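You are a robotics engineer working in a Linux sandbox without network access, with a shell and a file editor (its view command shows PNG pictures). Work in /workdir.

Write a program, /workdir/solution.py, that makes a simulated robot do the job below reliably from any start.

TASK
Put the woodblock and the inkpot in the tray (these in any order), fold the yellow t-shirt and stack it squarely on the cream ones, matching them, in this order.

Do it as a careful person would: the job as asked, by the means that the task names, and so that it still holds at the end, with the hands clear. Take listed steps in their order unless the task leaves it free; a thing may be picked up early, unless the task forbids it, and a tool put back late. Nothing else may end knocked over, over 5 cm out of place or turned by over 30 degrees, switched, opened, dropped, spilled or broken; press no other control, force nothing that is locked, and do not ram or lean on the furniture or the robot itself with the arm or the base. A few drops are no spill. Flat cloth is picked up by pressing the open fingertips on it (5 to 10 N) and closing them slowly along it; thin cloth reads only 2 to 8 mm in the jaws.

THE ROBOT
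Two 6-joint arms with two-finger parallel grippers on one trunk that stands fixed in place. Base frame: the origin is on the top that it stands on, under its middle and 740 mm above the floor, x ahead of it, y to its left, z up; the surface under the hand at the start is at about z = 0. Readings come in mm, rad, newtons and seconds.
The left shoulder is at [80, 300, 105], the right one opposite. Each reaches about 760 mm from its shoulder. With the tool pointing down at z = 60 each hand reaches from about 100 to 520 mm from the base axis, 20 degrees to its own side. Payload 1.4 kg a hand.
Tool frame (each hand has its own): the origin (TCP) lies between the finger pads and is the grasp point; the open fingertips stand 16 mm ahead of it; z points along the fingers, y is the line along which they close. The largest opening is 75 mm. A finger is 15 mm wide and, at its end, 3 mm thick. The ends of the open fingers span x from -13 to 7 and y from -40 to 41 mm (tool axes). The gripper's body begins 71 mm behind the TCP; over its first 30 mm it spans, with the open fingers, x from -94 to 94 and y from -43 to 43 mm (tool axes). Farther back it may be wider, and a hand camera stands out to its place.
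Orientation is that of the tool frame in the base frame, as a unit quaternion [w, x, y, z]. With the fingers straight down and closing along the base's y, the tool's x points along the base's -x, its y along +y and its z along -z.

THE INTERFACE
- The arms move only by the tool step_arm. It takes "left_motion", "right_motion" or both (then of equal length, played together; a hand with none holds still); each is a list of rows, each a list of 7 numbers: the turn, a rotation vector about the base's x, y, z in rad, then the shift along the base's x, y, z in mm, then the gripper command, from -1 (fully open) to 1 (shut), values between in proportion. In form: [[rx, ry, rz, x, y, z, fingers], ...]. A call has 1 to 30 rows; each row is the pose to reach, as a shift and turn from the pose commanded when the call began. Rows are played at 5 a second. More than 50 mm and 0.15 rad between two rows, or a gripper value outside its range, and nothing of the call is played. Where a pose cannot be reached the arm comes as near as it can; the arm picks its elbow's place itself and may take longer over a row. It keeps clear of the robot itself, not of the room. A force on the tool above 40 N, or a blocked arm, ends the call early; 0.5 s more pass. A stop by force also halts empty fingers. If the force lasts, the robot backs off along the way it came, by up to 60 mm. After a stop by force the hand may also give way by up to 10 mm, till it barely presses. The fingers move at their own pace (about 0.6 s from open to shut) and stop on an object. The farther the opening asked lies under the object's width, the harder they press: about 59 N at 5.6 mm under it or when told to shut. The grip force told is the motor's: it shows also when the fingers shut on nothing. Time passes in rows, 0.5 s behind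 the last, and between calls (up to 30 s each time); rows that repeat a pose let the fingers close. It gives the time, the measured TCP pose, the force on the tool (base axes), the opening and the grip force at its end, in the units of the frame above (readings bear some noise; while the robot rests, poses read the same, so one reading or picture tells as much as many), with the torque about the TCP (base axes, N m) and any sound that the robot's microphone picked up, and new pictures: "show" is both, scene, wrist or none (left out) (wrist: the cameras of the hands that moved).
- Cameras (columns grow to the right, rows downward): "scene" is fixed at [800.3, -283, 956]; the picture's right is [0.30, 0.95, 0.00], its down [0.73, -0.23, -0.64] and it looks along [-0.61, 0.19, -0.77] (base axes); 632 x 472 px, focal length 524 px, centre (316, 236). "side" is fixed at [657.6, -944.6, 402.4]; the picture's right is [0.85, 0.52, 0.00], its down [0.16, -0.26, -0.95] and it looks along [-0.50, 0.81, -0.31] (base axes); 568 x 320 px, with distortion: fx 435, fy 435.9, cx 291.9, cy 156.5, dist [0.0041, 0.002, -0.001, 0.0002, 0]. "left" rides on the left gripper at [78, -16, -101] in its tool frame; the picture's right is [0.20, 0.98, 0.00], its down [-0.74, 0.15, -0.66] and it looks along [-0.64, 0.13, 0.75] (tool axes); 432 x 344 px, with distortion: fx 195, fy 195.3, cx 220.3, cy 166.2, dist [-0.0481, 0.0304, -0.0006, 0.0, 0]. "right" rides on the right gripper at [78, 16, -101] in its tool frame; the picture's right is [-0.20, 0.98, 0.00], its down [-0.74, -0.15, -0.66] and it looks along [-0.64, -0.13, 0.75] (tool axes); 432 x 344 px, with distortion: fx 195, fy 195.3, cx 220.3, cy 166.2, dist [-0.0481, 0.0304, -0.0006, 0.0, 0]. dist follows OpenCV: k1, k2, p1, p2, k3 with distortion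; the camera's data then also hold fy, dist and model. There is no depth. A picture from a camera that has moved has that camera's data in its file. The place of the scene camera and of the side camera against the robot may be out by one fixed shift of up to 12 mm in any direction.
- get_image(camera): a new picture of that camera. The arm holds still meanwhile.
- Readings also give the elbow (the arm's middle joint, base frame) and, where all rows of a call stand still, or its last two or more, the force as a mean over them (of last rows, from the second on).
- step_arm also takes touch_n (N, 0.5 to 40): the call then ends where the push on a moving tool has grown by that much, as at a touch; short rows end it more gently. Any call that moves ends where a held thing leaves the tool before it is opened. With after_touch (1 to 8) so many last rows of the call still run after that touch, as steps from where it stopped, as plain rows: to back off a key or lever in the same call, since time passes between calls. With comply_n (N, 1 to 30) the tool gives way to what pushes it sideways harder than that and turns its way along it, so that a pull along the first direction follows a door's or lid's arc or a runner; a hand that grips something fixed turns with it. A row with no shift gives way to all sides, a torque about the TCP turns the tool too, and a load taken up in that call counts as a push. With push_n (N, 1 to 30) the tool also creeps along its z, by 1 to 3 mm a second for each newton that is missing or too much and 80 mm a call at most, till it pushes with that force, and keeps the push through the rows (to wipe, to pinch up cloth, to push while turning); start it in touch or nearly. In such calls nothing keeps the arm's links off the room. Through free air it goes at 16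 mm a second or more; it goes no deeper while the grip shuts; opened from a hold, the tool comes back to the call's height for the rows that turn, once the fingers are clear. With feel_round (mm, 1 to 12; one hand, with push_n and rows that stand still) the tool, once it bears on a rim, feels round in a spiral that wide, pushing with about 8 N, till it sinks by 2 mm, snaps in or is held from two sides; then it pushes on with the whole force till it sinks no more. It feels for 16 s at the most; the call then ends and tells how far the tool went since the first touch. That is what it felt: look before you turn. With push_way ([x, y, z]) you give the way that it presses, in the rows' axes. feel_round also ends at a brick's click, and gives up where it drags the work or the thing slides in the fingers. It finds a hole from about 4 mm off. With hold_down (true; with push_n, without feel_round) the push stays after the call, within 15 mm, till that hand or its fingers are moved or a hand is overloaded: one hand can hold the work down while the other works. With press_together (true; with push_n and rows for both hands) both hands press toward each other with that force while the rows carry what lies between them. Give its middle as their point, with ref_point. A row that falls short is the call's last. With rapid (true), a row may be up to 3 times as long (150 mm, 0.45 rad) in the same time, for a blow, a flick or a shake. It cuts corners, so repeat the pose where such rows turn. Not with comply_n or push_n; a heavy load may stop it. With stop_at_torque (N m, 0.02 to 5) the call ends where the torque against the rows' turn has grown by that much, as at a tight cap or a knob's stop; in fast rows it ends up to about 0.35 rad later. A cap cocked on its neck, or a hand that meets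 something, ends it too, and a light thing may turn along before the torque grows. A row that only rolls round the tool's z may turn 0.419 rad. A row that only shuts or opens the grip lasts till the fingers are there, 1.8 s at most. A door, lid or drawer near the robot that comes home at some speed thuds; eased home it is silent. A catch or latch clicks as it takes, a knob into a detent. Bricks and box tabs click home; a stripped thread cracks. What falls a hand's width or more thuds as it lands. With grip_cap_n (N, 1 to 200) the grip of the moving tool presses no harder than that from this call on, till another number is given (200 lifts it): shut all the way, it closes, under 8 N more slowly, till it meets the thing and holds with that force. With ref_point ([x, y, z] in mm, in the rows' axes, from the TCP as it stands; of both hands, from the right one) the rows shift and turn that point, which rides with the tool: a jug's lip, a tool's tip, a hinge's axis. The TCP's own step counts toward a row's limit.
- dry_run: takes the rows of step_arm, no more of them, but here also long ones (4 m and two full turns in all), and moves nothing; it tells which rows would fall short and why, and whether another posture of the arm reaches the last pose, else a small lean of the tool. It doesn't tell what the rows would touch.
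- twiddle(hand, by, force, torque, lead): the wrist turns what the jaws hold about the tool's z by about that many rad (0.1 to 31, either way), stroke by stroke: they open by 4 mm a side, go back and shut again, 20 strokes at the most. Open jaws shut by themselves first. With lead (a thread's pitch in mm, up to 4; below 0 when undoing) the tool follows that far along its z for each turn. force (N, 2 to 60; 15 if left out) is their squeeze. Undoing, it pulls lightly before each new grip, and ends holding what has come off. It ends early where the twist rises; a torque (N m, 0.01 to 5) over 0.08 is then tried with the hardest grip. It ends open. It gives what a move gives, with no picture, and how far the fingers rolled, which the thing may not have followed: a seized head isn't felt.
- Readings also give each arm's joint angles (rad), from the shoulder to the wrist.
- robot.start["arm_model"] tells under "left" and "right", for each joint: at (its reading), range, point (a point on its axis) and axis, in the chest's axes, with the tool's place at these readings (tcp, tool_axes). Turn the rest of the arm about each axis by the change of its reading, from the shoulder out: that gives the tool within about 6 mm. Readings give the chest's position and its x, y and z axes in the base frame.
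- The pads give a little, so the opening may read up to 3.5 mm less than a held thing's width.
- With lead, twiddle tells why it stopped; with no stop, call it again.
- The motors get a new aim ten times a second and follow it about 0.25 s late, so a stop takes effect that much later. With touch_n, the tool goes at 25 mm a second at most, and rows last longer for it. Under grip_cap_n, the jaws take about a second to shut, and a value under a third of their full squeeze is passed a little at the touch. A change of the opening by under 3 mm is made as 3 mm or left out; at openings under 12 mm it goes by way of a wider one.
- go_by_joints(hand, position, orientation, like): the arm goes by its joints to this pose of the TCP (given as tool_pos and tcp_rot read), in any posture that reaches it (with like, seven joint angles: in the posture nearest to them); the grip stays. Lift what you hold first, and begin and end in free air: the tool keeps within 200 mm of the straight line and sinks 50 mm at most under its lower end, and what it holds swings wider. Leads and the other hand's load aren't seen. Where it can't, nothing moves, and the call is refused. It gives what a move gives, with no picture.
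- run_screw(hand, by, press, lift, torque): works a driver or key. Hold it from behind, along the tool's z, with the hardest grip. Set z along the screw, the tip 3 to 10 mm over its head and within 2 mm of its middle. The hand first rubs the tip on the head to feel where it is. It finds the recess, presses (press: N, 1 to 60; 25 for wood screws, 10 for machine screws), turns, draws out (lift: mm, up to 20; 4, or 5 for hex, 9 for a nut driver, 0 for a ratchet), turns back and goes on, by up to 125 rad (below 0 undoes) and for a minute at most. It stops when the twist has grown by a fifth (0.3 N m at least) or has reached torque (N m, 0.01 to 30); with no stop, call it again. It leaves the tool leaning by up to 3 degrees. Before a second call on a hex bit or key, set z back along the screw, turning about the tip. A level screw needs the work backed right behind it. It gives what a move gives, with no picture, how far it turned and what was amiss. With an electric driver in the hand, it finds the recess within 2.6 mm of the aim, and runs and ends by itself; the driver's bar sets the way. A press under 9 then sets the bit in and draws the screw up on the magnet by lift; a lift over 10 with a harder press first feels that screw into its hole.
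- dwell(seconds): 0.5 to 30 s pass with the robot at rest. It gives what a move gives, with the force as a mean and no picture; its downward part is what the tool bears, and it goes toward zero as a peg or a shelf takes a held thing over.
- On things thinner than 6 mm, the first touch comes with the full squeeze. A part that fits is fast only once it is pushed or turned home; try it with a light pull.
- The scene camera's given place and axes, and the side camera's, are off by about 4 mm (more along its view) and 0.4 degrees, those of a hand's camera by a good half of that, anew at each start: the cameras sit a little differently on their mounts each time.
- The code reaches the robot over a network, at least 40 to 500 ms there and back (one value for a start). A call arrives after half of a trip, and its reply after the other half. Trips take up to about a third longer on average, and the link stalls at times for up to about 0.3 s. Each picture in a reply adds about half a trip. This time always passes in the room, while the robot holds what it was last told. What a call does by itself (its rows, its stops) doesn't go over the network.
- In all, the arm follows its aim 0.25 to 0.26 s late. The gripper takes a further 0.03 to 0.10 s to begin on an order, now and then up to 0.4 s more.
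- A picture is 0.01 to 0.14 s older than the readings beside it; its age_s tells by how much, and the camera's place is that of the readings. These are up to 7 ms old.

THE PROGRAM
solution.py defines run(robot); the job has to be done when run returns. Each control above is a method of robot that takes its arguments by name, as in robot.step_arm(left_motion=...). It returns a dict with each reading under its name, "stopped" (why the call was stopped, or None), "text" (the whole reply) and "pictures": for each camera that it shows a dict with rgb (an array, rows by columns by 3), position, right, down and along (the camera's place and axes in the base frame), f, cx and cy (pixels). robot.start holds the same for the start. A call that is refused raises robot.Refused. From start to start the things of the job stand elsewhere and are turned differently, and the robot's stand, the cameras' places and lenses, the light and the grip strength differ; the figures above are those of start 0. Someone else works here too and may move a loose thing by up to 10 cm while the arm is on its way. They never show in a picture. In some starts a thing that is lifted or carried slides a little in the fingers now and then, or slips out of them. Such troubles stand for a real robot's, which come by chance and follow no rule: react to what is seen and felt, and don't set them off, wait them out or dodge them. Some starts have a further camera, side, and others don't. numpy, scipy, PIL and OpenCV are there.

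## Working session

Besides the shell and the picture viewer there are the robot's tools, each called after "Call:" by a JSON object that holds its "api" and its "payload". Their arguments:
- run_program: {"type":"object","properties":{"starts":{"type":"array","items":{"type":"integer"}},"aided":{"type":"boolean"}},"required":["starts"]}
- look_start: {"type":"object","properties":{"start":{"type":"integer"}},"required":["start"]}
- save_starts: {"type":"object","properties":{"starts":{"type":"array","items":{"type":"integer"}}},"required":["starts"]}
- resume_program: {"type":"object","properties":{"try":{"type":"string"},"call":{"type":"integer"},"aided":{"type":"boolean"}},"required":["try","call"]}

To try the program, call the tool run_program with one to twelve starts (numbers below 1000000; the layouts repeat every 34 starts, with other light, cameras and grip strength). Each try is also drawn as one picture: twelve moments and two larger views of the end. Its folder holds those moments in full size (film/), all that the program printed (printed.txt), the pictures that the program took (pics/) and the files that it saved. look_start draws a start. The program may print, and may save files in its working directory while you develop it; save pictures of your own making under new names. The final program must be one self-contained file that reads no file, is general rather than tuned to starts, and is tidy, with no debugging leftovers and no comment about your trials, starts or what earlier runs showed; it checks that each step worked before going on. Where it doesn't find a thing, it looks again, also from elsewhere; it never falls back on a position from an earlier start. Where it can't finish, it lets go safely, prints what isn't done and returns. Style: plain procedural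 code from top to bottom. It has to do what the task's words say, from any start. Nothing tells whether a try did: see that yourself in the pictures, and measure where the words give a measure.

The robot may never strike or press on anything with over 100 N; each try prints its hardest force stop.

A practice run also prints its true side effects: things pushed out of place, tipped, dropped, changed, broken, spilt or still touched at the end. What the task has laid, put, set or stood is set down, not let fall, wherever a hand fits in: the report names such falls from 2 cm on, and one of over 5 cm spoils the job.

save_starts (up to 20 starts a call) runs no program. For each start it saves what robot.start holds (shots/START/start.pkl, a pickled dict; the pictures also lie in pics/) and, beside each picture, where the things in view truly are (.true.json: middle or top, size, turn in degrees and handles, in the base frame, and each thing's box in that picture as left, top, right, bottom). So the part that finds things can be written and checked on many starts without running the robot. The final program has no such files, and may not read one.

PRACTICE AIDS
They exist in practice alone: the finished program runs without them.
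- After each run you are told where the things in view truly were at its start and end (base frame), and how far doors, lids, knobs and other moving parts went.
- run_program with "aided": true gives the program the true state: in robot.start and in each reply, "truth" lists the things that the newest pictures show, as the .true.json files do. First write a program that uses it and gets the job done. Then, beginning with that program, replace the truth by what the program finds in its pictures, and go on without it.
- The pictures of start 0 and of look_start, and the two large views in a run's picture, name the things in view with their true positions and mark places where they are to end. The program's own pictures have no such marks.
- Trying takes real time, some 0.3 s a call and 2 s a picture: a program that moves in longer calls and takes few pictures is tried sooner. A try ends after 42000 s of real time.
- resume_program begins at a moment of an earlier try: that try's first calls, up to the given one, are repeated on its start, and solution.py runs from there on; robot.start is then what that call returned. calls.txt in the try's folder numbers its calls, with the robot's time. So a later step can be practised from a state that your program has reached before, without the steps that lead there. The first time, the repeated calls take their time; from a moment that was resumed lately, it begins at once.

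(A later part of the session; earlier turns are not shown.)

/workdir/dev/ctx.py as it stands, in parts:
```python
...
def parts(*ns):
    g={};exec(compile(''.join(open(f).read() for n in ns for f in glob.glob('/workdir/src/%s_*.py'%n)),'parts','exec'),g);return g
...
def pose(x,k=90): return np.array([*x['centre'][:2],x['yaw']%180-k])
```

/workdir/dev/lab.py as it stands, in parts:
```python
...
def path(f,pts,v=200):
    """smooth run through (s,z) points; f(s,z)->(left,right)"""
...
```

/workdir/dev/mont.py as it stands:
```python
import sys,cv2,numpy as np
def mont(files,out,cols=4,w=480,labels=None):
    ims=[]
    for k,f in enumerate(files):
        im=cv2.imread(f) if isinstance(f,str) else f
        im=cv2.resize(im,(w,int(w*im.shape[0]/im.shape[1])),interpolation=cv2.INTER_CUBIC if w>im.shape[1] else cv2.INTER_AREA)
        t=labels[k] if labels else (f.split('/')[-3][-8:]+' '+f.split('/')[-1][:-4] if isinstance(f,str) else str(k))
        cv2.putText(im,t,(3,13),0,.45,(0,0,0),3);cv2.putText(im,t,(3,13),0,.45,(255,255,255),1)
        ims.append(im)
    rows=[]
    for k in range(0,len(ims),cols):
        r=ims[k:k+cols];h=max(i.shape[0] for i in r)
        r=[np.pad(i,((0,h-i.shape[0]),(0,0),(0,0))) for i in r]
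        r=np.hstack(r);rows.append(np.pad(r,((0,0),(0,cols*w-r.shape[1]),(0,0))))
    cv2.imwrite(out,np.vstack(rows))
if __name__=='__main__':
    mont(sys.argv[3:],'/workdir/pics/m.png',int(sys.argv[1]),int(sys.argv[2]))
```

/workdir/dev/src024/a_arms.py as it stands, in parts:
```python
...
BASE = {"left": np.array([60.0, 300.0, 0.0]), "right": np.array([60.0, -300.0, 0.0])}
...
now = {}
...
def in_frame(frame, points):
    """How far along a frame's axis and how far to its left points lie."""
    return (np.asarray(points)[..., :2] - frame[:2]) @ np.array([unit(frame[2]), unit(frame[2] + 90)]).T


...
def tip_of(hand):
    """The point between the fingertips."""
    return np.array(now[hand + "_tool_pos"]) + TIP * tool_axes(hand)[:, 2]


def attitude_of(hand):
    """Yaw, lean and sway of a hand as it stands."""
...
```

View /workdir/pics/m.png

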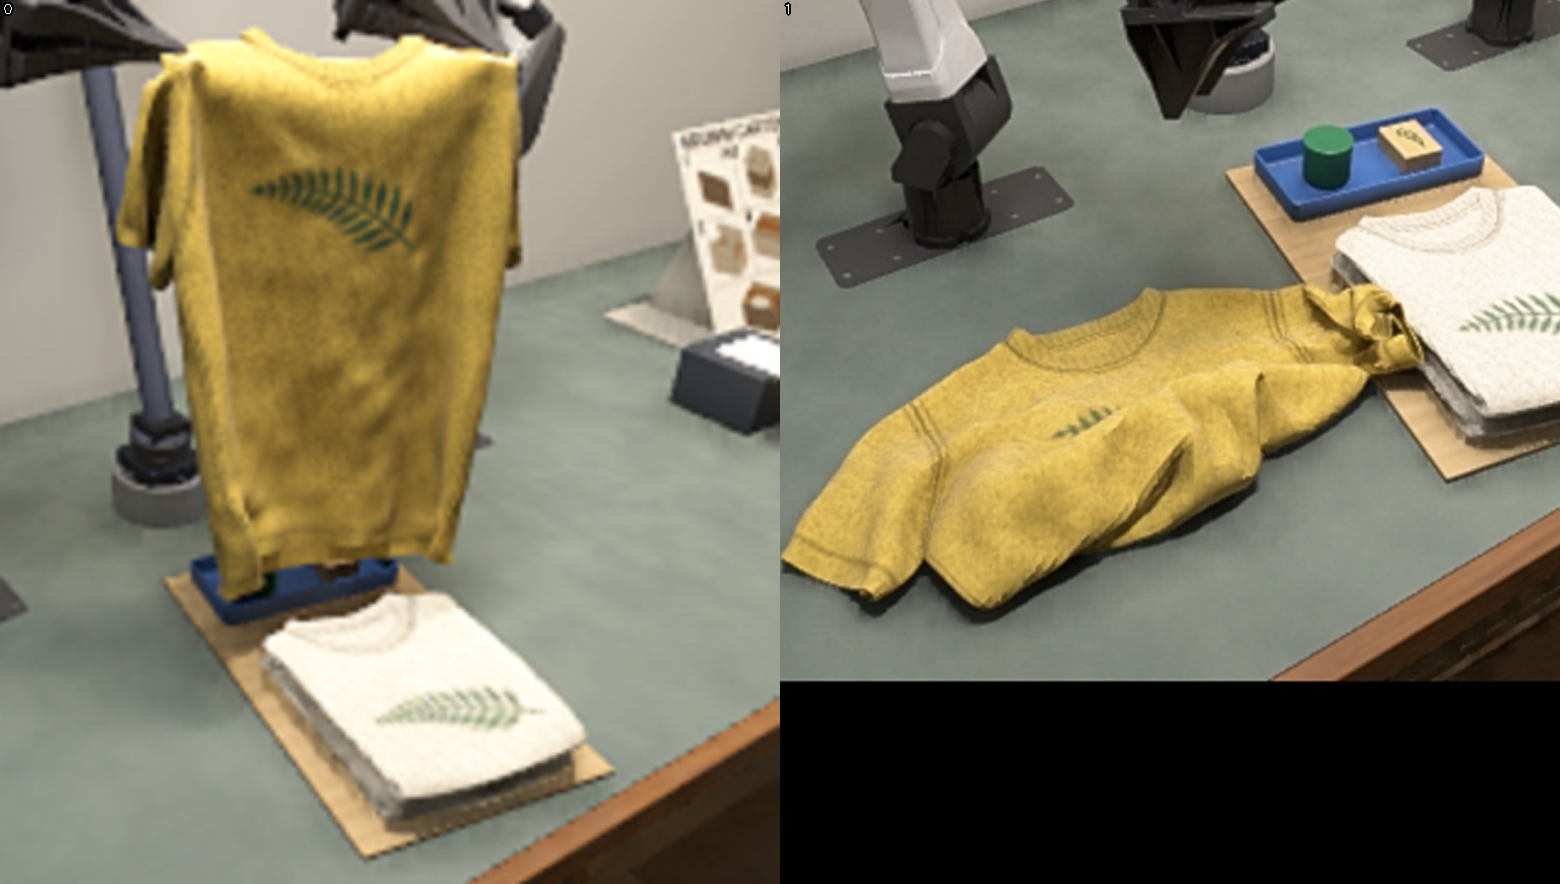

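```bash
cd /workdir/dev; cat > t66.py <<'E'
"""right hand: sighting error against the height read at its first side pinch, and what it caught"""
import sys;sys.path.insert(0,'/workdir/dev')
from ctx import *
np.set_printoptions(precision=1,suppress=True,linewidth=220,legacy='1.25')
g=parts('a','b','c','e');globals().update({k:v for k,v in g.items() if k[0]!='_'});R=[]
for d in sorted(x for r in sys.argv[1:] for x in glob.glob('/workdir/runs/0%s_start*'%r)):
    run=int(d.split('/')[-1][:3]);i=int(d.split('start')[-1]);L=util.log(run,i);N=lambda k:[x for e in L for x in e.get('notes',[]) if x[0]==k]
    P=[e for e in L if e['tag']=='take_side.pinch' and e['args'].get('push_n') and 'right_motion' in e['args']];Z=[]
    for e in P: now.update({k:v for k,v in e['r'].items() if k!='cams'});Z.append((tip_of('right')[2],e['r']['right_grip_width'],attitude_of('right')[2]))
    S={x[1]:x[2] for x in N('sight')};er=S['right'][1]-S['left'][1] if len(S)==2 else np.nan
    rad=np.linalg.norm(tip_of('right')[:2]-BASE['right'][:2])
    F=[e for e in L if e['tag']=='fold_sides.carry' and 'left_tool_pos' in e['r']]
    R.append((run,i,i%34,er,Z[0][0],rad));print(run,i,i%34,'er %5.1f'%er,'rad %d'%rad,'lean %d'%attitude_of('right')[1],np.array(Z).round(1).tolist(),'hang',F[0]['r']['right_grip_width'])
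R=np.array(R);Q=R[~np.isnan(R[:,3])];print(np.corrcoef(Q[:,3],Q[:,4])[0,1],np.polyfit(Q[:,4]-54,Q[:,3],1),np.std(Q[:,3]),np.std(Q[:,3]-np.polyval(np.polyfit(Q[:,4],Q[:,3],1),Q[:,4])))
E
python3 t66.py 20 21 22 23
```

```text
20 273 1 er  -4.8 rad 467 lean 27 [[54.7, 6.5, 1.7]] hang 6.1
20 274 2 er   5.6 rad 474 lean 26 [[57.0, 7.0, 0.7]] hang 6.7
20 278 6 er  -7.3 rad 418 lean 21 [[53.4, 7.8, 1.8]] hang 7.0
20 280 8 er   nan rad 470 lean 22 [[54.8, 5.4, 2.7]] hang 5.0
20 281 9 er  -4.9 rad 467 lean 21 [[49.1, 5.7, 1.2]] hang 3.4
20 282 10 er   nan rad 461 lean 22 [[55.9, 7.0, 2.1]] hang 4.2
20 283 11 er  25.9 rad 494 lean 26 [[60.2, 6.6, 2.2]] hang 5.9
20 288 16 er  -8.1 rad 423 lean 21 [[54.8, 6.2, 1.2]] hang 5.1
20 291 19 er   1.7 rad 495 lean 30 [[63.3, 3.4, 3.9], [62.9, 3.4, 3.8], [62.7, 5.3, 4.1]] hang 4.9
20 292 20 er  -5.5 rad 420 lean 22 [[49.7, 3.1, -0.3], [49.9, 3.4, -0.2], [49.6, 6.0, 0.5]] hang 3.8
20 298 26 er   8.4 rad 489 lean 32 [[59.3, 6.2, 1.2]] hang 4.8
20 301 29 er   nan rad 460 lean 21 [[54.6, 6.6, 0.4]] hang 4.2
21 309 3 er  -3.7 rad 466 lean 21 [[53.1, 6.3, 0.8]] hang 4.9
21 311 5 er  -7.8 rad 446 lean 21 [[54.2, 5.3, -0.4]] hang 4.9
21 313 7 er  22.4 rad 491 lean 25 [[64.6, 2.7, 4.2], [63.0, 6.6, 4.0]] hang 6.2
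21 315 9 er  -2.4 rad 469 lean 21 [[50.3, 3.2, -0.1], [50.7, 6.2, -0.5]] hang 4.0
21 319 13 er  20.5 rad 515 lean 38 [[63.1, 7.0, 3.7]] hang 6.5
21 320 14 er  -8.0 rad 463 lean 27 [[54.2, 5.1, 0.3]] hang 4.8
21 323 17 er  -6.1 rad 411 lean 21 [[53.9, 7.0, 0.6]] hang 6.2
21 327 21 er   3.4 rad 411 lean 22 [[54.3, 6.2, 0.6]] hang 4.9
21 328 22 er -14.9 rad 441 lean 21 [[52.3, 5.4, 1.9]] hang 5.3
21 329 23 er   4.0 rad 460 lean 21 [[54.0, 6.5, 1.6]] hang 6.2
21 330 24 er  85.7 rad 456 lean 21 [[55.9, 3.1, 3.0], [55.3, 5.9, 2.9]] hang 3.4
21 339 33 er  -3.6 rad 468 lean 22 [[55.0, 4.9, 2.1]] hang 4.9
22 306 0 er  16.8 rad 457 lean 21 [[56.7, 7.3, 0.3]] hang 7.0
22 310 4 er  -4.8 rad 480 lean 26 [[50.8, 3.7, 0.2], [51.3, 4.8, 0.5]] hang 4.4
22 318 12 er   5.9 rad 446 lean 21 [[53.0, 5.5, 1.3]] hang 5.2
22 321 15 er   0.6 rad 456 lean 22 [[55.4, 6.5, 0.8]] hang 6.1
22 324 18 er  -4.3 rad 490 lean 27 [[54.6, 6.0, 1.9]] hang 5.5
22 331 25 er  -3.7 rad 442 lean 21 [[55.3, 6.2, 0.5]] hang 4.9
22 333 27 er  36.6 rad 443 lean 20 [[63.1, 2.9, 3.8], [62.5, 5.9, 5.0]] hang 3.5
22 334 28 er  10.4 rad 452 lean 21 [[58.8, 7.3, 3.3]] hang 6.4
22 336 30 er   2.9 rad 435 lean 21 [[53.2, 4.2, 0.6]] hang 4.0
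22 337 31 er 128.0 rad 492 lean 27 [[63.9, 5.6, 2.6]] hang 5.2
22 338 32 er  -5.6 rad 496 lean 27 [[53.2, 7.8, 2.6]] hang 7.0
22 361 21 er   3.4 rad 413 lean 21 [[54.2, 7.0, 0.1]] hang 6.5
23 344 4 er  -7.5 rad 489 lean 27 [[50.6, 5.9, -0.5]] hang 5.5
23 347 7 er  26.1 rad 487 lean 27 [[64.8, 5.4, 6.6]] hang 5.1
23 349 9 er  -4.2 rad 452 lean 21 [[55.9, 13.3, -2.6]] hang 6.5
23 350 10 er   nan rad 473 lean 21 [[57.1, 3.5, 2.9], [56.4, 6.5, 2.5]] hang 6.2
23 351 11 er  32.3 rad 473 lean 26 [[60.7, 4.5, 6.6]] hang 4.4
23 353 13 er  16.8 rad 507 lean 33 [[63.5, 4.0, 6.7]] hang 3.8
23 359 19 er  19.1 rad 483 lean 31 [[64.2, 4.0, 6.5]] hang 3.9
23 362 22 er -10.9 rad 430 lean 21 [[52.6, 5.0, -1.6]] hang 4.7
23 364 24 er   3.7 rad 470 lean 22 [[55.9, 6.7, 3.0]] hang 3.8
23 367 27 er  33.3 rad 451 lean 21 [[65.5, 7.2, 8.3]] hang 4.4
23 369 29 er   5.6 rad 483 lean 27 [[56.4, 7.5, 4.7]] hang 6.6
23 371 31 er  23.5 rad 493 lean 27 [[65.7, 6.8, 6.0]] hang 6.5
0.5750345309983677 [3.1 1.4] 25.277468584110842 20.68023361003248
```

```bash
cd /workdir/dev; cat > t67.py <<'E'
"""where the hem lies against the right hand's first side pinch"""
import sys;sys.path.insert(0,'/workdir/dev')
from ctx import *
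np.set_printoptions(precision=0,suppress=True,linewidth=220,legacy='1.25')
g=parts('a','b','c','e');globals().update({k:v for k,v in g.items() if k[0]!='_'});R=[]
for d in sorted(x for r in sys.argv[1:] for x in glob.glob('/workdir/runs/0%s_start*'%r)):
    run=int(d.split('/')[-1][:3]);i=int(d.split('start')[-1]);L=util.log(run,i);N=lambda k:[x for e in L for x in e.get('notes',[]) if x[0]==k]
    n=[n for n,e in enumerate(L) if e['tag']=='take_side.pinch' and e['args'].get('push_n') and 'right_motion' in e['args']];e=L[n[0]]
    now.update({k:v for k,v in e['r'].items() if k!='cams'});t=tip_of('right');w=e['r']['right_grip_width'];dr=3.1*(t[2]-54);sw=attitude_of('right')[2]
    k=[k for k,x in enumerate(L[:n[0]]) if x['tag'].startswith('halved_length') and util.yel(x)][-1];y=util.yel(L[k])
    P=pose([x for e in L[:k+1] for x in e['r'].get('truth') or [] if x['name'].startswith('folded') and x['centre'][2]>30][-1])
    T=in_frame(P,t)-[0,dr];C=in_frame(P,y['own_corners']);Z=np.array(y['own_corners'])[:,2];nk=in_frame(P,y['neck'])
    a,b=C[:2][np.argsort(C[:2,1])];hem=np.interp(T[1],[a[1],b[1]],[a[0],b[0]]);s=C[2:][np.argmax(C[2:,1])]
    F=[e for e in L if e['tag']=='fold_sides.carry' and 'left_tool_pos' in e['r']]
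    R.append((w,run,i,i%34,F[0]['r']['right_grip_width'],len(n),*T,T[0]-nk[0],T[1]-nk[1],T[0]-hem,*(b-T),*(a-T),*(s-T),sw-dr/4.3,e['r']['right_force'][2]))
print(*['%5s'%x for x in 'w run i lay hang n Tal Tac fromN acrN inHem hLal hLac hRal hRac slAl slAc tilt Fz'.split()])
for r in sorted(R): print('%5.1f'%r[0],*['%5.0f'%x for x in r[1:4]],'%5.1f'%r[4],*['%5.0f'%x for x in r[5:-2]],'%5.1f %5.1f'%r[-2:])
E
python3 t67.py 20 21 22 23
```

```text
Traceback (most recent call last):
  File "/workdir/dev/t67.py", line 10, in <module>
    k=[k for k,x in enumerate(L[:n[0]]) if x['tag'].startswith('halved_length') and util.yel(x)][-1];y=util.yel(L[k])
      ~~~~~~~~~~~~~~~~~~~~~~~~~~~~~~~~~~~~~~~~~~~~~~~~~~~~~~~~~~~~~~~~~~~~~~~~~~~~~~~~~~~~~~~~~~^^^^
IndexError: list index out of range
```

```bash
cd /workdir/dev; sed -i "s/if x\['tag'\].startswith('halved_length') and util.yel(x)\]\[-1\]/if k<[j for j,u in enumerate(L) if u['tag']=='take_side.pinch'][0] and util.yel(x)][-1]/" t67.py; python3 t67.py 20 21 22 23
```

```text
    w   run     i   lay  hang     n   Tal   Tac fromN  acrN inHem  hLal  hLac  hRal  hRac  slAl  slAc  tilt    Fz
  2.7    21   313     7   6.2     2   -58    43    56    83    15   -19    54    -3  -169    55    81  -3.5   9.9
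  2.9    22   333    27   3.5     2   -56    25    47    85   -18    32    65   -13  -131    46   104  -2.8   9.3
  3.1    20   292    20   3.8     3   -39    40    67    87    24   -26    54   -11  -232    73    19   2.7   9.9
  3.1    21   330    24   3.4     2   -41    45    59    82    19   -20    56   -14  -166    11    84   1.6  10.1
  3.2    21   315     9   4.0     2   -52    43    47    92     5    -3    51    -9  -155     8    95   2.6   8.7
  3.4    20   291    19   4.9     3   -62    50    50    95   -19    38    57   -28  -144    61    99  -2.8   8.5
  3.5    23   350    10   6.2     2   -61    54    53   104    -8    13    39   -16  -167    71    60   0.7   9.6
  3.7    22   310     4   4.4     2   -57    43    35    77     8    -6    52   -14  -196    95    75   2.5  10.7
  4.0    23   353    13   3.8     1   -60    42    59    89     2     6    60   -23  -169    44    80  -0.2   8.9
  4.0    23   359    19   3.9     1   -52    42    62    79    13   -20    49    11  -160    57    53  -0.9   8.9
  4.2    22   336    30   4.0     1   -48    42    62    82    21   -25    53    -4  -204    36    86   1.2  10.9
  4.5    23   351    11   4.4     1   -62    40    50    75   -18    11    29    69  -208    77   109   1.7  10.7
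  4.9    21   339    33   4.9     1   -60    45    63    91    20   -37    39    63  -188    50   102   1.4  10.2
  5.0    23   362    22   4.7     1   -56    32    61    78    19   -41    64    35  -158    44   109  -0.5  11.7
  5.1    21   320    14   4.8     1   -53    37    67    77     7   -16    59    22  -196    63    86   0.2   9.8
  5.3    21   311     5   4.9     1   -59    34    60    78     6    -2    61   -16  -180    40   114  -0.6  11.8
  5.4    20   280     8   5.0     1   -56    51    59    99     8   -10    61    -0  -160    45    85   2.1  11.3
  5.4    21   328    22   5.3     1   -49    41    67    81     6    -2    52   -21  -176    53    43   3.1   7.5
  5.4    23   347     7   5.1     1   -54    35    51    72    -7   -10    45    61  -149    60    57  -1.2   8.5
  5.5    22   318    12   5.2     1   -49    44    58    82     8   -14    52    12  -172    46    74   2.0  10.5
  5.6    22   337    31   5.2     1   -26    10    74    81    15    10    83   -53  -124    13    97  -4.6  11.8
  5.7    20   281     9   3.4     1   -46    50   -62    32  -102   109    43    79  -127    61    38   4.7  11.2
  5.9    23   344     4   5.5     1   -33    46    67    83    24   -16    47   -52  -173    31    72   1.9  11.4
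  6.0    22   324    18   5.5     1   -47    43    66    91     2    -4    33    15  -220    46    71   1.5  10.4
  6.2    20   288    16   5.1     1   -47    41    71    94     7   -11    62     7  -198    62    74   0.7  10.0
  6.2    20   298    26   4.8     1   -57    28    46    81     3   -12    68    19  -157    81    89  -2.6   9.5
  6.2    21   327    21   4.9     1   -47    36    60    78    11   -13    61    -4  -199    56    57   0.4  12.3
  6.2    22   331    25   4.9     1   -56    40    58    89     6    -7    56    -3  -171    59    84  -0.5  11.3
  6.3    21   309     3   4.9     1   -43    36    66    77     5   -12    37    28  -187    40    89   1.4  10.0
  6.5    20   273     1   6.1     1   -47    40    60    81    14   -23    55    11  -154    43    96   1.2  10.9
  6.5    21   329    23   6.2     1   -58    47    65    99     4   -11    52    19  -160    52    79   1.7  10.4
  6.5    22   321    15   6.1     1   -59    42    55    89   -11     9    51    15  -161    45    96  -0.2  11.4
  6.6    20   283    11   5.9     1   -55    53    50   103   -13    29    55   -32  -150    38   115  -2.3  11.1
  6.6    20   301    29   4.2     1   -41    42    72    90     2     5    54   -20  -165   -10    97  -0.0  10.5
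  6.7    23   364    24   3.8     1   -42    45    73    90    12   -17    51     7  -217    33    82   1.6  11.5
  6.8    23   371    31   6.5     1   -46    31    58    74    17   -21    63    -5  -157    52    98  -2.4  10.0
  7.0    20   274     2   6.7     1   -55    29    56    80     5    -5    74    -5  -181    21   115  -1.5  10.0
  7.0    20   282    10   4.2     1   -61    41    51    92   -12    20    65    -8  -161    52    86   0.8  10.8
  7.0    21   319    13   6.5     1   -54    48    52    96    10    -9    65   -12  -172    49    97  -2.8  12.5
  7.0    21   323    17   6.2     1   -51    37    62    79    21   -27    50     0  -171    42    79   0.6  10.4
  7.0    22   361    21   6.5     1   -37    25    58    85     6    -5    32    -8  -217    32   103  -0.0   9.1
  7.2    23   367    27   4.4     1   -51    33    56    82   -12     8    39    31  -184    44   113   0.0  11.3
  7.3    22   306     0   7.0     1   -50    31    59    83    -9    -3    74    38  -188    25   121  -1.7  11.6
  7.3    22   334    28   6.4     1   -61    40    56    90    11    -9    69   -15  -173    52    15  -0.2  12.0
  7.5    23   369    29   6.6     1   -44    51    63    91     5    -5     3     1  -170    21    79   3.0  12.1
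  7.8    20   278     6   7.0     1   -52    46    60    90    28   -34    48    -1  -207    50    56   2.2  10.9
  7.8    22   338    32   7.0     1   -27    45    63    94    23   -20    44   -41  -213    46    52   3.2  10.6
 13.3    23   349     9   6.5     1   -52    15    43    52     9    -4    66   -21  -179   107     4  -4.0   0.1
```

```bash
cd /workdir/dev; cat > t68.py <<'E'
"""right hand's read attitude call by call round its side pinch"""
import sys;sys.path.insert(0,'/workdir/dev')
from ctx import *
np.set_printoptions(precision=1,suppress=True,linewidth=220,legacy='1.25')
g=parts('a','b','c','e');globals().update({k:v for k,v in g.items() if k[0]!='_'})
for a in sys.argv[1:]:
    run,i=map(int,a.split(':'));L=util.log(run,i);n0=[n for n,e in enumerate(L) if e['tag']=='take_side.hover'][-1];print(a)
    for e in L[n0:]:
        if not e['tag'].startswith('take_side'): break
        if 'left_tool_pos' not in e['r']: continue
        now.update({k:v for k,v in e['r'].items() if k!='cams'});m=np.array(e['args'].get('right_motion',[[0]*7]))
        print('  ',e['tag'][10:],len(m),'push' if e['args'].get('push_n') else '    ','cmd turn',np.degrees(m[-1,:3]),'shift',m[-1,3:6],'tip',tip_of('right'),'att',np.array(attitude_of('right')),'F',e['r']['right_force'],'M',e['r']['right_moment'],'w',e['r']['right_grip_width'],'t',e['r']['time_s'])
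e=[e for e in L if e['args'] and e['args'].get('push_n')][-1];print(e['r']['text'][:900])
E
python3 t68.py 20:291 20:292 23:350 22:333 23:359 22:318
```

```text
20:291
   hover 9      cmd turn [ -5.4 -14.7  -7.2] shift [ 47.8 395.9 -87.1] tip [341.   92.5  84.5] att [-5.2 29.9  0.2] F [0.2, 0.2, 0.1] M [-0.01, 0.01, 0.02] w 60.0 t 130.0
   pinch 3      cmd turn [-0.2 -0.1 -0.1] shift [-18.3   6.8 -29.5] tip [324.1 101.7  66. ] att [-5.6 30.8  1.3] F [-1.7, -0.8, 4.3] M [0.08, 0.02, 0.02] w 59.7 t 131.4
   pinch 6 push cmd turn [0. 0. 0.] shift [0. 0. 0.] tip [328.4 110.8  63.3] att [-6.6 32.1  3.9] F [-0.4, 0.1, 8.5] M [-0.03, 0.04, -0.01] w 3.4 t 133.8
   let_go 4      cmd turn [0. 0. 0.] shift [-13.4  -0.1  43. ] tip [313.2  96.5  75.7] att [-5.6 31.5 -0.2] F [-1.3, -4.0, -1.2] M [0.02, -0.03, -0.01] w 59.7 t 135.4
   pinch 2      cmd turn [0.3 1.5 0.1] shift [ 21.7   1.6 -20.4] tip [329.7 102.6  64.6] att [-5.3 28.9  1.6] F [-1.9, -1.4, 4.9] M [0.09, 0.06, 0.05] w 59.7 t 136.5
   pinch 6 push cmd turn [0. 0. 0.] shift [0. 0. 0.] tip [334.3 111.4  62.9] att [-6.1 30.5  3.8] F [-1.0, 0.2, 8.8] M [0.0, 0.03, 0.03] w 3.4 t 139.3
   let_go 4      cmd turn [0. 0. 0.] shift [-12.8  -0.2  43.3] tip [324.8  99.9  75.5] att [-5.7 30.2  0.2] F [0.0, 0.5, 0.3] M [0.03, -0.07, 0.02] w 59.7 t 140.9
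   pinch 2      cmd turn [-0.2  0.2 -0.1] shift [ 21.8  -2.7 -20.4] tip [336.5 101.2  64.4] att [-5.3 28.4  1.8] F [-1.3, -1.1, 3.0] M [0.07, -0.01, 0.03] w 59.7 t 141.9
   pinch 6 push cmd turn [0. 0. 0.] shift [0. 0. 0.] tip [341.5 108.3  62.7] att [-5.8 30.1  4.1] F [-1.7, 0.7, 11.3] M [-0.06, 0.06, 0.0] w 5.3 t 149.8
20:292
   hover 7      cmd turn [-4.8 -4.8 -1.2] shift [ 28.5 315.2 -83.9] tip [317.2  15.9  90. ] att [-0.1 19.5  0.6] F [0.3, -0.8, 0.0] M [0.05, 0.0, 0.02] w 60.0 t 92.9
   pinch 3      cmd turn [-0.6 -0.5 -0.1] shift [  3.4  -3.3 -35.1] tip [323.6   9.8  53.6] att [-0.6 20.1 -0.1] F [-1.9, -2.5, 0.2] M [0.0, -0.02, 0.02] w 60.0 t 94.2
   pinch 6 push cmd turn [0. 0. 0.] shift [0. 0. 0.] tip [326.1   6.9  49.7] att [ 0.  21.7 -0.3] F [-0.8, -1.2, 9.9] M [-0.05, -0.01, -0.02] w 3.1 t 97.4
   let_go 4      cmd turn [0. 0. 0.] shift [-9.2  0.1 43.4] tip [314.8  11.   73.6] att [-0.2 20.  -0.1] F [0.8, -0.3, -0.1] M [0.03, -0.01, 0.04] w 60.2 t 99.3
   pinch 2      cmd turn [0.1 0.  0. ] shift [ 18.    1.3 -18.6] tip [331.6  12.7  57.4] att [-0.5 20.3 -0. ] F [0.7, 0.6, 0.7] M [-0.01, 0.0, -0.03] w 60.2 t 100.3
   pinch 6 push cmd turn [0. 0. 0.] shift [0. 0. 0.] tip [334.3   8.6  49.9] att [-0.  21.7 -0.2] F [-3.0, -4.1, 8.4] M [0.03, 0.01, -0.02] w 3.4 t 103.3
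   let_go 4      cmd turn [0. 0. 0.] shift [-9.2  0.1 43.3] tip [322.2  11.4  67.5] att [-0.2 19.6 -0.5] F [-1.3, -2.3, -0.6] M [0.04, 0.02, -0.01] w 60.5 t 105.0
   pinch 2      cmd turn [ 0.5 -0.4  0.1] shift [ 22.5   0.5 -12.6] tip [342.   13.5  65.7] att [-0.2 20.9  0.5] F [0.0, 0.6, 1.5] M [-0.03, -0.01, -0.02] w 60.5 t 106.0
   pinch 6 push cmd turn [0. 0. 0.] shift [0. 0. 0.] tip [344.2   9.5  49.6] att [ 0.  22.   0.5] F [-1.2, -2.4, 11.8] M [-0.04, 0.04, -0.01] w 6.0 t 113.7
23:350
   hover 8      cmd turn [ 5.1 -4.9  3.4] shift [ 44.6 372.9 -86.7] tip [337.4  73.2  85.2] att [ 2.8 20.2  0.2] F [1.0, 1.2, 1.0] M [-0.02, 0.02, 0.03] w 59.9 t 163.1
   pinch 3      cmd turn [-0.2  0.2 -0. ] shift [-12.2   0.6 -30.2] tip [325.3  75.5  58.9] att [ 2.9 20.1 -0. ] F [0.6, 1.7, 5.8] M [0.1, 0.04, -0.04] w 59.8 t 164.5
   pinch 6 push cmd turn [0. 0. 0.] shift [0. 0. 0.] tip [328.8  82.5  57.1] att [ 2.3 22.1  2.9] F [-0.7, 0.0, 9.6] M [-0.03, 0.08, 0.0] w 3.5 t 167.8
   let_go 4      cmd turn [0. 0. 0.] shift [-9.3 -1.6 44.5] tip [316.3  72.6  76.4] att [ 2.7 20.   0.3] F [-0.6, -1.9, -0.9] M [0.04, 0.01, 0.03] w 59.5 t 169.5
   pinch 2      cmd turn [-0.3  0.  -0.1] shift [ 20.8   1.8 -21.4] tip [334.9  76.9  59.7] att [ 2.8 20.4  0.3] F [0.7, 2.7, 2.8] M [0.03, 0.03, 0.04] w 59.5 t 170.5
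   pinch 6 push cmd turn [0. 0. 0.] shift [0. 0. 0.] tip [338.6  83.1  56.4] att [ 2.5 22.   2.5] F [-0.7, -0.7, 9.6] M [-0.06, 0.07, 0.0] w 6.5 t 178.1
22:333
   hover 8      cmd turn [-5.2 -4.8 -4. ] shift [ 42.6 340.8 -83.6] tip [332.9  41.6  88.5] att [-2.8 20.2  0.4] F [-0.6, -2.2, -1.2] M [0.06, 0.0, 0.02] w 60.1 t 123.7
   pinch 3      cmd turn [-0.4  0.2 -0.1] shift [-20.9  -0.3 -33.5] tip [311.6  42.7  66. ] att [-2.8 20.3  0.8] F [-0.3, 1.0, 7.3] M [0.13, 0.06, 0.04] w 59.8 t 125.3
   pinch 6 push cmd turn [0. 0. 0.] shift [0. 0. 0.] tip [314.7  53.5  63.1] att [-3.4 21.7  3.8] F [-0.9, 0.8, 9.3] M [-0.07, 0.03, -0.02] w 2.9 t 129.3
   let_go 4      cmd turn [0. 0. 0.] shift [-9.3 -1.1 45. ] tip [307.6  35.8  87.9] att [-3.  21.6 -0.4] F [-1.4, -2.7, -0.1] M [0.01, -0.03, -0.03] w 59.8 t 131.2
   pinch 3      cmd turn [0.4 1.6 0.1] shift [ 16.8   4.8 -32.8] tip [320.2  45.7  65.4] att [-3.1 19.7  1.5] F [0.9, 0.0, 7.4] M [0.13, 0.05, 0.06] w 59.8 t 132.6
   pinch 6 push cmd turn [0. 0. 0.] shift [0. 0. 0.] tip [321.7  58.1  62.5] att [-3.1 20.2  5. ] F [-2.4, 0.9, 10.3] M [-0.04, 0.07, -0.02] w 5.9 t 144.7
23:359
   hover 8      cmd turn [ -6.1 -14.6 -12.5] shift [ 50.1 394.8 -83.7] tip [346.   93.8  89.4] att [-10.9  30.2   0.7] F [-0.2, 0.2, -0.4] M [0.01, 0.0, 0.01] w 60.1 t 155.5
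   pinch 3      cmd turn [-0.6  0.3 -0.2] shift [-12.1  -0.5 -29.2] tip [332.1  93.4  66. ] att [-11.3  30.2   1. ] F [-0.4, -3.8, 0.0] M [0.03, 0.0, 0.02] w 60.1 t 157.1
   pinch 1      cmd turn [ 4.2 -0.8  0. ] shift [-0.2 -1.  -0. ] tip [334.2  92.6  66.6] att [-12.5  30.9   4.8] F [0.0, 1.3, 2.6] M [-0.01, 0.03, 0.03] w 60.1 t 158.0
   pinch 6 push cmd turn [0. 0. 0.] shift [0. 0. 0.] tip [337.3  95.7  64.2] att [-12.8  31.9   6.5] F [-0.8, 0.7, 8.9] M [-0.04, 0.03, -0.01] w 4.0 t 161.0
22:318
   hover 8      cmd turn [-5.2 -5.4  0.8] shift [ 33.  367.2 -85.2] tip [323.   65.4  85.8] att [ 2.1 20.2  0.2] F [-1.9, -3.3, -1.3] M [0.04, -0.03, -0.01] w 60.1 t 101.9
   pinch 3      cmd turn [-0.2  0.2 -0. ] shift [-11.9   0.2 -30.8] tip [312.5  65.9  54.7] att [ 2.1 19.7 -0.2] F [0.4, -0.3, 5.8] M [0.11, 0.04, 0.05] w 60.1 t 103.5
   pinch 6 push cmd turn [0. 0. 0.] shift [0. 0. 0.] tip [315.7  66.1  53. ] att [ 1.9 21.7  1.3] F [0.2, -1.1, 10.5] M [-0.06, 0.08, -0.03] w 5.5 t 111.3
time_s: 111.3
left_tool_pos: [458.2, 80.2, 70.8]
left_tcp_rot: [0.004, -0.009, 0.886, -0.464]
left_force: [0.3, 2.1, 6.9]
left_mean force: [-0.45, 2.22, 6.44]
left_moment: [0.09, 0.04, 0.0]
left_grip_width: 3.9
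left_gripper_force: 53.8
left_joint angles: [0.185, 0.677, 0.0, 1.433, 0.747, 0.634, 0.349]
left_elbow: [242.0, 266.0, 311.0]
right_tool_pos: [309.8, 65.6, 67.9]
right_tcp_rot: [0.188, -0.016, 0.982, 0.014]
right_force: [0.2, -1.1, 10.5]
right_mean force: [-0.44, -0.61, 9.56]
right_moment: [-0.06, 0.08, -0.03]
right_grip_width: 5.5
right_gripper_force: 10.1
right_joint angles: [1.005, 0.555, 0.0, 1.332, 1.018, 1.869, 0.937]
right_elbow: [145.0, -165.9, 328.9]
right joints allow a turn about the tool's z of: [1.047, -3.142]
chest position: [0.2, -0.2, 105.1]
chest axes: [[1.0, 0.0, 0.0002], [0.0, 1.0, 0.0], [-0.0002, 0.0, 1.0]]
```

```bash
cd /workdir/dev; cat > t69.py <<'E'
"""pinch calls: duration, width, grip force, and the width in the calls after"""
import sys;sys.path.insert(0,'/workdir/dev')
from ctx import *
R=[]
for d in sorted(x for r in sys.argv[2:] for x in glob.glob('/workdir/runs/0%s_start*'%r)):
    run=int(d.split('/')[-1][:3]);i=int(d.split('start')[-1]);L=[e for e in util.log(run,i) if 'left_tool_pos' in e['r']]
    for n,e in enumerate(L):
        if e['tag']==sys.argv[1]+'.pinch' and e['args'].get('push_n'):
            for h in('left','right'):
                if h+'_motion' in e['args']:
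                    x=e['r'];extra=[l for l in x['text'].split('\n') if not l.startswith(('left','right','chest','time','truth','pic'))]
                    R.append((h,x[h+'_grip_width'],'%d %d %-5s dt %4.1f w %4.1f F %4.1f | next %s w %4.1f F %4.1f | %s %s'%(run,i,h,x['time_s']-L[n-1]['r']['time_s'],x[h+'_grip_width'],x[h+'_gripper_force'],L[n+1]['tag'][-6:],L[n+1]['r'][h+'_grip_width'],L[n+1]['r'][h+'_gripper_force'],x['stopped'],str(extra)[:90])))
for r in sorted(R): print(r[2])
E
python3 t69.py take_side 20 21 22 23 | grep right | cut -c1-190
```

```text
21 313 right dt  3.1 w  2.7 F 57.9 | next let_go w 59.7 F  0.0 | None []
22 333 right dt  4.0 w  2.9 F 50.5 | next let_go w 59.8 F  0.2 | None []
20 292 right dt  3.2 w  3.1 F 50.0 | next let_go w 60.2 F  0.0 | None []
21 330 right dt  3.2 w  3.1 F 49.9 | next let_go w 60.2 F  0.1 | None []
21 315 right dt  3.4 w  3.2 F 51.8 | next let_go w 60.2 F  0.1 | None []
20 291 right dt  2.4 w  3.4 F 56.4 | next let_go w 59.7 F  0.0 | None []
20 291 right dt  2.8 w  3.4 F 56.8 | next let_go w 59.7 F  0.0 | None []
20 292 right dt  3.0 w  3.4 F 50.5 | next let_go w 60.5 F  0.0 | None []
23 350 right dt  3.3 w  3.5 F 50.9 | next let_go w 59.5 F  0.0 | None []
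22 310 right dt  3.2 w  3.7 F 58.0 | next let_go w 59.8 F  0.0 | None []
23 353 right dt  3.1 w  4.0 F 53.8 | next .carry w  3.8 F 54.0 | None []
23 359 right dt  3.0 w  4.0 F 56.8 | next .carry w  3.9 F 56.7 | None []
22 336 right dt  3.4 w  4.2 F 55.7 | next .carry w  4.0 F 55.7 | None []
23 351 right dt  7.9 w  4.5 F 58.9 | next .carry w  4.4 F 59.4 | None []
22 310 right dt  3.2 w  4.8 F 58.0 | next .carry w  4.4 F 57.9 | None []
21 339 right dt  7.8 w  4.9 F 15.2 | next .carry w  4.9 F 13.3 | None []
23 362 right dt  7.8 w  5.0 F 57.9 | next .carry w  4.7 F 57.7 | None []
21 320 right dt  3.5 w  5.1 F 55.9 | next .carry w  4.8 F 55.8 | None []
20 291 right dt  7.9 w  5.3 F  7.9 | next .carry w  4.9 F  6.1 | None []
21 311 right dt  7.6 w  5.3 F 14.3 | next .carry w  4.9 F 12.6 | None []
20 280 right dt  8.0 w  5.4 F 11.7 | next .carry w  5.0 F 10.5 | None []
21 328 right dt  3.0 w  5.4 F 57.8 | next .carry w  5.3 F 58.0 | None []
23 347 right dt  2.4 w  5.4 F 58.0 | next .carry w  5.1 F 58.0 | None []
22 318 right dt  7.8 w  5.5 F 10.1 | next .carry w  5.2 F  8.8 | None []
22 337 right dt  7.6 w  5.6 F 10.1 | next .carry w  5.2 F  6.9 | None []
20 281 right dt  7.8 w  5.7 F  6.9 | next .carry w  3.4 F 51.7 | None []
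21 330 right dt  7.9 w  5.9 F  6.4 | next .carry w  3.4 F 49.9 | None []
22 333 right dt 12.1 w  5.9 F  6.2 | next .carry w  3.5 F 49.8 | None []
23 344 right dt 12.0 w  5.9 F  7.7 | next .carry w  5.5 F  5.8 | None []
20 292 right dt  7.7 w  6.0 F  7.7 | next .carry w  3.8 F 49.7 | None []
22 324 right dt  3.7 w  6.0 F 44.1 | next .carry w  5.5 F 41.8 | None []
20 288 right dt  7.8 w  6.2 F 19.4 | next .carry w  5.1 F 49.9 | None []
20 298 right dt  7.8 w  6.2 F 16.6 | next .carry w  4.8 F 57.6 | None []
21 315 right dt  7.2 w  6.2 F  6.6 | next .carry w  4.0 F 52.0 | None []
21 327 right dt  8.0 w  6.2 F 17.7 | next .carry w  4.9 F 57.9 | None ['stops so far: 1, the hardest at 62 N']
22 331 right dt  7.6 w  6.2 F 18.6 | next .carry w  4.9 F 50.6 | None []
21 309 right dt  8.0 w  6.3 F 17.7 | next .carry w  4.9 F 52.3 | None []
20 273 right dt  7.7 w  6.5 F 17.3 | next .carry w  6.1 F 15.5 | None []
21 329 right dt  7.8 w  6.5 F 16.6 | next .carry w  6.2 F 15.3 | None []
22 321 right dt  7.7 w  6.5 F 14.3 | next .carry w  6.1 F 11.2 | None []
23 350 right dt  7.6 w  6.5 F  9.3 | next .carry w  6.2 F  8.1 | None []
20 283 right dt  7.9 w  6.6 F 10.9 | next .carry w  5.9 F  6.7 | None []
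20 301 right dt  7.5 w  6.6 F  6.0 | next .carry w  4.2 F 51.0 | None []
21 313 right dt  8.2 w  6.6 F 17.9 | next .carry w  6.2 F 15.6 | None []
23 364 right dt  7.8 w  6.7 F  5.9 | next .carry w  3.8 F 50.3 | None []
23 371 right dt  8.0 w  6.8 F 22.6 | next .carry w  6.5 F 18.4 | None []
20 274 right dt  8.0 w  7.0 F 13.0 | next .carry w  6.7 F 10.6 | None []
20 282 right dt  8.6 w  7.0 F  6.2 | next .carry w  4.2 F 50.6 | None []
21 319 right dt 13.0 w  7.0 F 11.4 | next .carry w  6.5 F  8.7 | None []
21 323 right dt  7.5 w  7.0 F 12.9 | next .carry w  6.2 F  8.2 | None []
22 361 right dt  7.7 w  7.0 F 14.6 | next .carry w  6.5 F 11.5 | None []
23 367 right dt  7.6 w  7.2 F  6.7 | next .carry w  4.4 F 50.0 | None []
22 306 right dt  7.4 w  7.3 F 16.9 | next .carry w  7.0 F 15.2 | None []
22 334 right dt  7.7 w  7.3 F 13.1 | next .carry w  6.4 F  8.4 | None []
23 369 right dt  7.7 w  7.5 F 16.2 | next .carry w  6.6 F 11.9 | None []
20 278 right dt  7.7 w  7.8 F  8.8 | next .carry w  7.0 F  5.6 | None []
22 338 right dt  8.0 w  7.8 F 20.3 | next .carry w  7.0 F 16.1 | None []
23 349 right dt  2.9 w 13.3 F  1.1 | next .pinch w  6.8 F 21.3 | stopped in row 5 (right hand): the held thing left the tool; the commanded pose is now the measured one ['stopped in row 5 (r
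```

```bash
cd /workdir/dev; python3 t69.py take_side 22 23 | grep left | cut -c1-130; echo; python3 t69.py drag_out 21 22 23 | cut -c1-110 | tail -14; echo; python3 t69.py take_shoulders 23 | cut -c1-110 | tail -5; python3 - <<'E'
import sys;sys.path.insert(0,'/workdir/dev')
from ctx import *
for run,i in((22,318),(22,338),(20,278)):
    L=[e for e in util.log(run,i) if 'left_tool_pos' in e['r']]
    for e in L:
        if e['tag'].startswith(('take_side.pinch','fold_sides')) or e['args'] and 'grip_cap_n' in e['args']:
            x=e['r'];a=e['args'];print(i,e['tag'],{k:v for k,v in a.items() if 'motion' not in k},x['time_s'],'L',x['left_grip_width'],x['left_gripper_force'],[round(r[6],2) for r in a.get('left_motion',[])][-3:],'R',x['right_grip_width'],x['right_gripper_force'],[round(r[6],2) for r in a.get('right_motion',[])][-3:])
E
```

```text
22 337 left  dt  4.8 w  1.8 F 60.3 | next let_go w 59.6 F  0.1 | None []
23 344 left  dt  3.7 w  2.9 F 58.1 | next let_go w 60.1 F  0.0 | None []
23 367 left  dt  3.6 w  3.4 F 50.1 | next .hover w  3.1 F 50.1 | None []
22 318 left  dt  3.5 w  4.0 F 54.4 | next .hover w  3.9 F 54.1 | None []
23 364 left  dt  4.1 w  4.1 F 50.0 | next .hover w  4.1 F 50.3 | None []
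23 350 left  dt  7.8 w  4.2 F  9.8 | next .hover w  4.0 F  9.9 | None []
22 333 left  dt  4.2 w  4.4 F 49.9 | next .hover w  4.2 F 49.5 | None []
23 347 left  dt  3.8 w  4.4 F 58.3 | next .hover w  4.1 F 58.2 | None []
23 351 left  dt  3.6 w  4.7 F 58.4 | next .hover w  4.5 F 58.7 | None []
23 344 left  dt  7.6 w  4.8 F 16.2 | next .hover w  4.6 F 15.1 | None []
22 321 left  dt  7.8 w  5.0 F 11.2 | next .hover w  5.0 F  9.6 | None []
22 337 left  dt  7.8 w  5.0 F  8.6 | next .hover w  5.0 F  8.1 | None []
23 359 left  dt  8.0 w  5.2 F 12.6 | next .hover w  5.0 F 11.1 | None []
23 353 left  dt  7.8 w  5.7 F 12.2 | next .hover w  5.4 F  9.8 | None []
22 336 left  dt  8.0 w  5.9 F  7.1 | next .hover w  3.7 F 55.2 | None []
22 331 left  dt  7.4 w  6.0 F  5.0 | next .hover w  3.9 F 50.7 | None []
22 310 left  dt  7.6 w  6.5 F 15.3 | next .hover w  5.8 F 10.9 | None []
22 334 left  dt  7.8 w  6.7 F  9.6 | next .hover w  7.0 F 10.0 | None []
23 371 left  dt  7.7 w  6.8 F  8.1 | next .hover w  4.6 F 60.4 | None []
23 349 left  dt  7.8 w  6.9 F  8.7 | next .hover w  6.8 F  8.6 | None []
22 306 left  dt 11.7 w  7.0 F 12.1 | next .hover w  6.5 F  9.1 | None []
23 362 left  dt  8.2 w  7.0 F 17.0 | next .hover w  6.1 F 12.4 | None []
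22 361 left  dt  7.9 w  7.2 F 24.1 | next .hover w  7.0 F 22.5 | None []
22 338 left  dt  8.4 w  7.3 F 25.1 | next .hover w  7.0 F 23.7 | None []
22 324 left  dt  7.9 w  7.4 F 23.0 | next .hover w  7.0 F 19.9 | None []
23 369 left  dt  8.1 w  7.5 F 12.9 | next .hover w  7.2 F 11.4 | None []
23 349 right dt  2.9 w 13.3 F  1.1 | next .pinch w  6.8 F 21.3 | stopped in row 5 (right hand): the held thing left the tool; the 

23 362 right dt  3.5 w  2.9 F 58.0 | next .carry w  2.5 F 58.2 | None []
21 309 right dt  7.0 w  3.0 F 51.7 | next .carry w  2.9 F 51.6 | None []
21 311 right dt  2.4 w  3.0 F 39.5 | next .carry w  3.0 F 38.9 | None []
22 310 right dt  7.2 w  3.1 F 57.8 | next .carry w  3.1 F 58.3 | None []
21 323 right dt  2.3 w  3.2 F 55.5 | next .carry w  2.8 F 55.8 | None []
23 344 right dt  7.0 w  3.3 F 58.1 | next .carry w  3.1 F 57.4 | None []
21 319 right dt  2.9 w  3.4 F 54.0 | next .carry w  3.1 F 53.8 | None []
22 336 right dt  7.2 w  3.9 F 10.8 | next .carry w  3.5 F  8.3 | None []
21 328 right dt  2.0 w  4.1 F 38.8 | next .carry w  4.1 F 37.7 | None []
22 324 right dt  7.4 w  4.6 F  8.3 | next .carry w  2.8 F 60.0 | None []
22 338 right dt  7.3 w  4.7 F 10.4 | next .carry w  4.4 F  7.5 | None []
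21 339 right dt  7.2 w  5.2 F 10.0 | next .carry w  4.6 F  7.3 | None []
23 364 right dt  7.6 w  5.2 F  6.4 | next .carry w  2.6 F 50.0 | None []
21 315 right dt  7.2 w  5.9 F  7.2 | next .carry w  3.0 F 52.2 | None []

23 371 right dt  7.6 w  2.3 F 60.5 | next .carry w  2.3 F 60.4 | None []
23 347 right dt  3.0 w  2.4 F 47.6 | next .carry w  2.0 F 46.9 | None []
23 353 right dt  7.8 w  2.4 F 41.8 | next .carry w  2.2 F 40.9 | None []
23 351 right dt  7.3 w  2.5 F 58.9 | next .carry w  2.2 F 59.1 | None []
23 364 right dt  7.5 w  2.6 F 43.5 | next .carry w  2.6 F 43.0 | None []
318 stow.pick_up {'grip_cap_n': 40, 'rapid': True} 8.3 L 40.9 32.7 [1.0, 1.0] R 75.0 0.0 []
318 stow.pick_up {'grip_cap_n': 40, 'rapid': True} 24.0 L 35.5 36.7 [1.0, 1.0] R 75.0 0.1 []
318  {'grip_cap_n': 200, 'rapid': True} 33.9 L 60.4 0.0 [-0.6] R 75.0 0.0 []
318 take_side.pinch {'rapid': True} 95.9 L 60.4 0.1 [-0.6, -0.6, -0.6] R 34.2 0.1 []
318 take_side.pinch {'push_n': 10, 'push_way': [0, 0, -1], 'show': 'wrist'} 99.4 L 4.0 54.4 [0.04, 0.6, 1.0] R 34.2 0.0 []
318 take_side.pinch {'rapid': True} 103.5 L 3.9 53.9 [1.0, 1.0, 1.0] R 60.1 0.2 [-0.6, -0.6, -0.6]
318 take_side.pinch {'push_n': 10, 'push_way': [0, 0, -1], 'show': 'wrist'} 111.3 L 3.9 53.8 [] R 5.5 10.1 [0.04, 0.6, 1.0]
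318 fold_sides.carry {'rapid': True, 'show': 'scene'} 115.0 L 3.9 53.7 [1.0, 1.0, 1.0] R 5.2 8.8 [1.0, 1.0, 1.0]
318 fold_sides.carry {'rapid': True, 'show': 'scene'} 117.9 L 3.9 53.6 [1.0, 1.0, 1.0] R 5.2 8.7 [1.0, 1.0, 1.0]
318 fold_sides.carry {'rapid': True} 120.4 L 3.9 54.3 [1.0, 1.0, 1.0] R 5.2 8.9 [1.0, 1.0, 1.0]
318 fold_sides.carry {'rapid': True} 121.3 L 3.9 54.2 [1.0] R 5.2 8.3 [1.0]
318 fold_sides.let_go {'rapid': True} 122.9 L 24.0 0.1 [0.36, 0.36, 0.36] R 24.1 0.0 [0.36, 0.36, 0.36]
338 stow.pick_up {'grip_cap_n': 40, 'rapid': True} 8.3 L 40.3 34.7 [1.0, 1.0] R 74.9 0.0 []
338 stow.pick_up {'grip_cap_n': 40, 'rapid': True} 22.5 L 35.4 35.4 [1.0, 1.0] R 74.9 0.0 []
338  {'grip_cap_n': 200, 'rapid': True} 31.7 L 60.1 0.0 [-0.6] R 74.9 0.1 []
338 take_side.pinch {'rapid': True} 96.3 L 59.8 0.0 [-0.6, -0.6, -0.6] R 34.1 0.1 []
338 take_side.pinch {'push_n': 10, 'push_way': [0, 0, -1], 'show': 'wrist'} 104.7 L 7.3 25.1 [0.04, 0.6, 1.0] R 34.1 0.0 []
338 take_side.pinch {'rapid': True} 108.3 L 7.0 23.9 [1.0, 1.0, 1.0] R 60.1 0.0 [-0.6, -0.6, -0.6]
338 take_side.pinch {'push_n': 10, 'push_way': [0, 0, -1], 'show': 'wrist'} 116.3 L 7.0 23.3 [] R 7.8 20.3 [0.04, 0.6, 1.0]
338 fold_sides.carry {'rapid': True, 'show': 'scene'} 120.0 L 7.0 23.1 [1.0, 1.0, 1.0] R 7.0 16.1 [1.0, 1.0, 1.0]
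338 fold_sides.carry {'rapid': True, 'show': 'scene'} 122.7 L 7.0 23.2 [1.0, 1.0, 1.0] R 6.8 15.4 [1.0, 1.0, 1.0]
338 fold_sides.carry {'rapid': True} 125.0 L 7.0 23.4 [1.0, 1.0, 1.0] R 6.5 13.6 [1.0, 1.0, 1.0]
338 fold_sides.carry {'rapid': True} 126.1 L 7.0 23.8 [1.0, 1.0] R 6.5 13.9 [1.0, 1.0]
338 fold_sides.let_go {'rapid': True} 127.6 L 23.9 0.2 [0.36, 0.36, 0.36] R 23.9 0.0 [0.36, 0.36, 0.36]
278 stow.pick_up {'grip_cap_n': 40, 'rapid': True} 7.1 L 40.3 40.8 [1.0, 1.0] R 75.1 0.0 []
278 stow.pick_up {'grip_cap_n': 40, 'rapid': True} 19.9 L 35.5 39.8 [1.0, 1.0] R 75.1 0.0 []
278  {'grip_cap_n': 200, 'rapid': True} 29.2 L 59.6 0.0 [-0.6] R 75.1 0.1 []
278 take_side.pinch {'show': 'wrist', 'rapid': True} 92.7 L 59.9 0.0 [-0.6, -0.6, -0.6] R 33.7 0.0 []
278 take_side.pinch {'push_n': 10, 'push_way': [0, 0, -1], 'show': 'wrist'} 100.5 L 5.9 16.5 [0.04, 0.6, 1.0] R 33.7 0.0 []
278 take_side.pinch {'show': 'wrist', 'rapid': True} 104.0 L 4.4 51.0 [1.0, 1.0, 1.0] R 59.9 0.0 [-0.6, -0.6, -0.6]
278 take_side.pinch {'push_n': 10, 'push_way': [0, 0, -1], 'show': 'wrist'} 111.7 L 4.4 51.4 [] R 7.8 8.8 [0.04, 0.6, 1.0]
278 fold_sides.carry {'show': 'scene', 'rapid': True} 115.2 L 4.4 51.1 [1.0, 1.0, 1.0] R 7.0 5.6 [1.0, 1.0, 1.0]
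278 fold_sides.carry {'show': 'scene', 'rapid': True} 118.0 L 4.4 50.5 [1.0, 1.0, 1.0] R 4.8 51.2 [1.0, 1.0, 1.0]
278 fold_sides.carry {'rapid': True} 120.0 L 4.4 50.7 [1.0, 1.0, 1.0] R 4.8 51.2 [1.0, 1.0, 1.0]
278 fold_sides.carry {'rapid': True} 120.8 L 4.4 51.5 [1.0] R 4.8 50.9 [1.0]
278 fold_sides.let_go {'show': 'wrist', 'rapid': True} 122.1 L 23.7 0.1 [0.36, 0.36, 0.36] R 24.1 0.1 [0.36, 0.36, 0.36]
```

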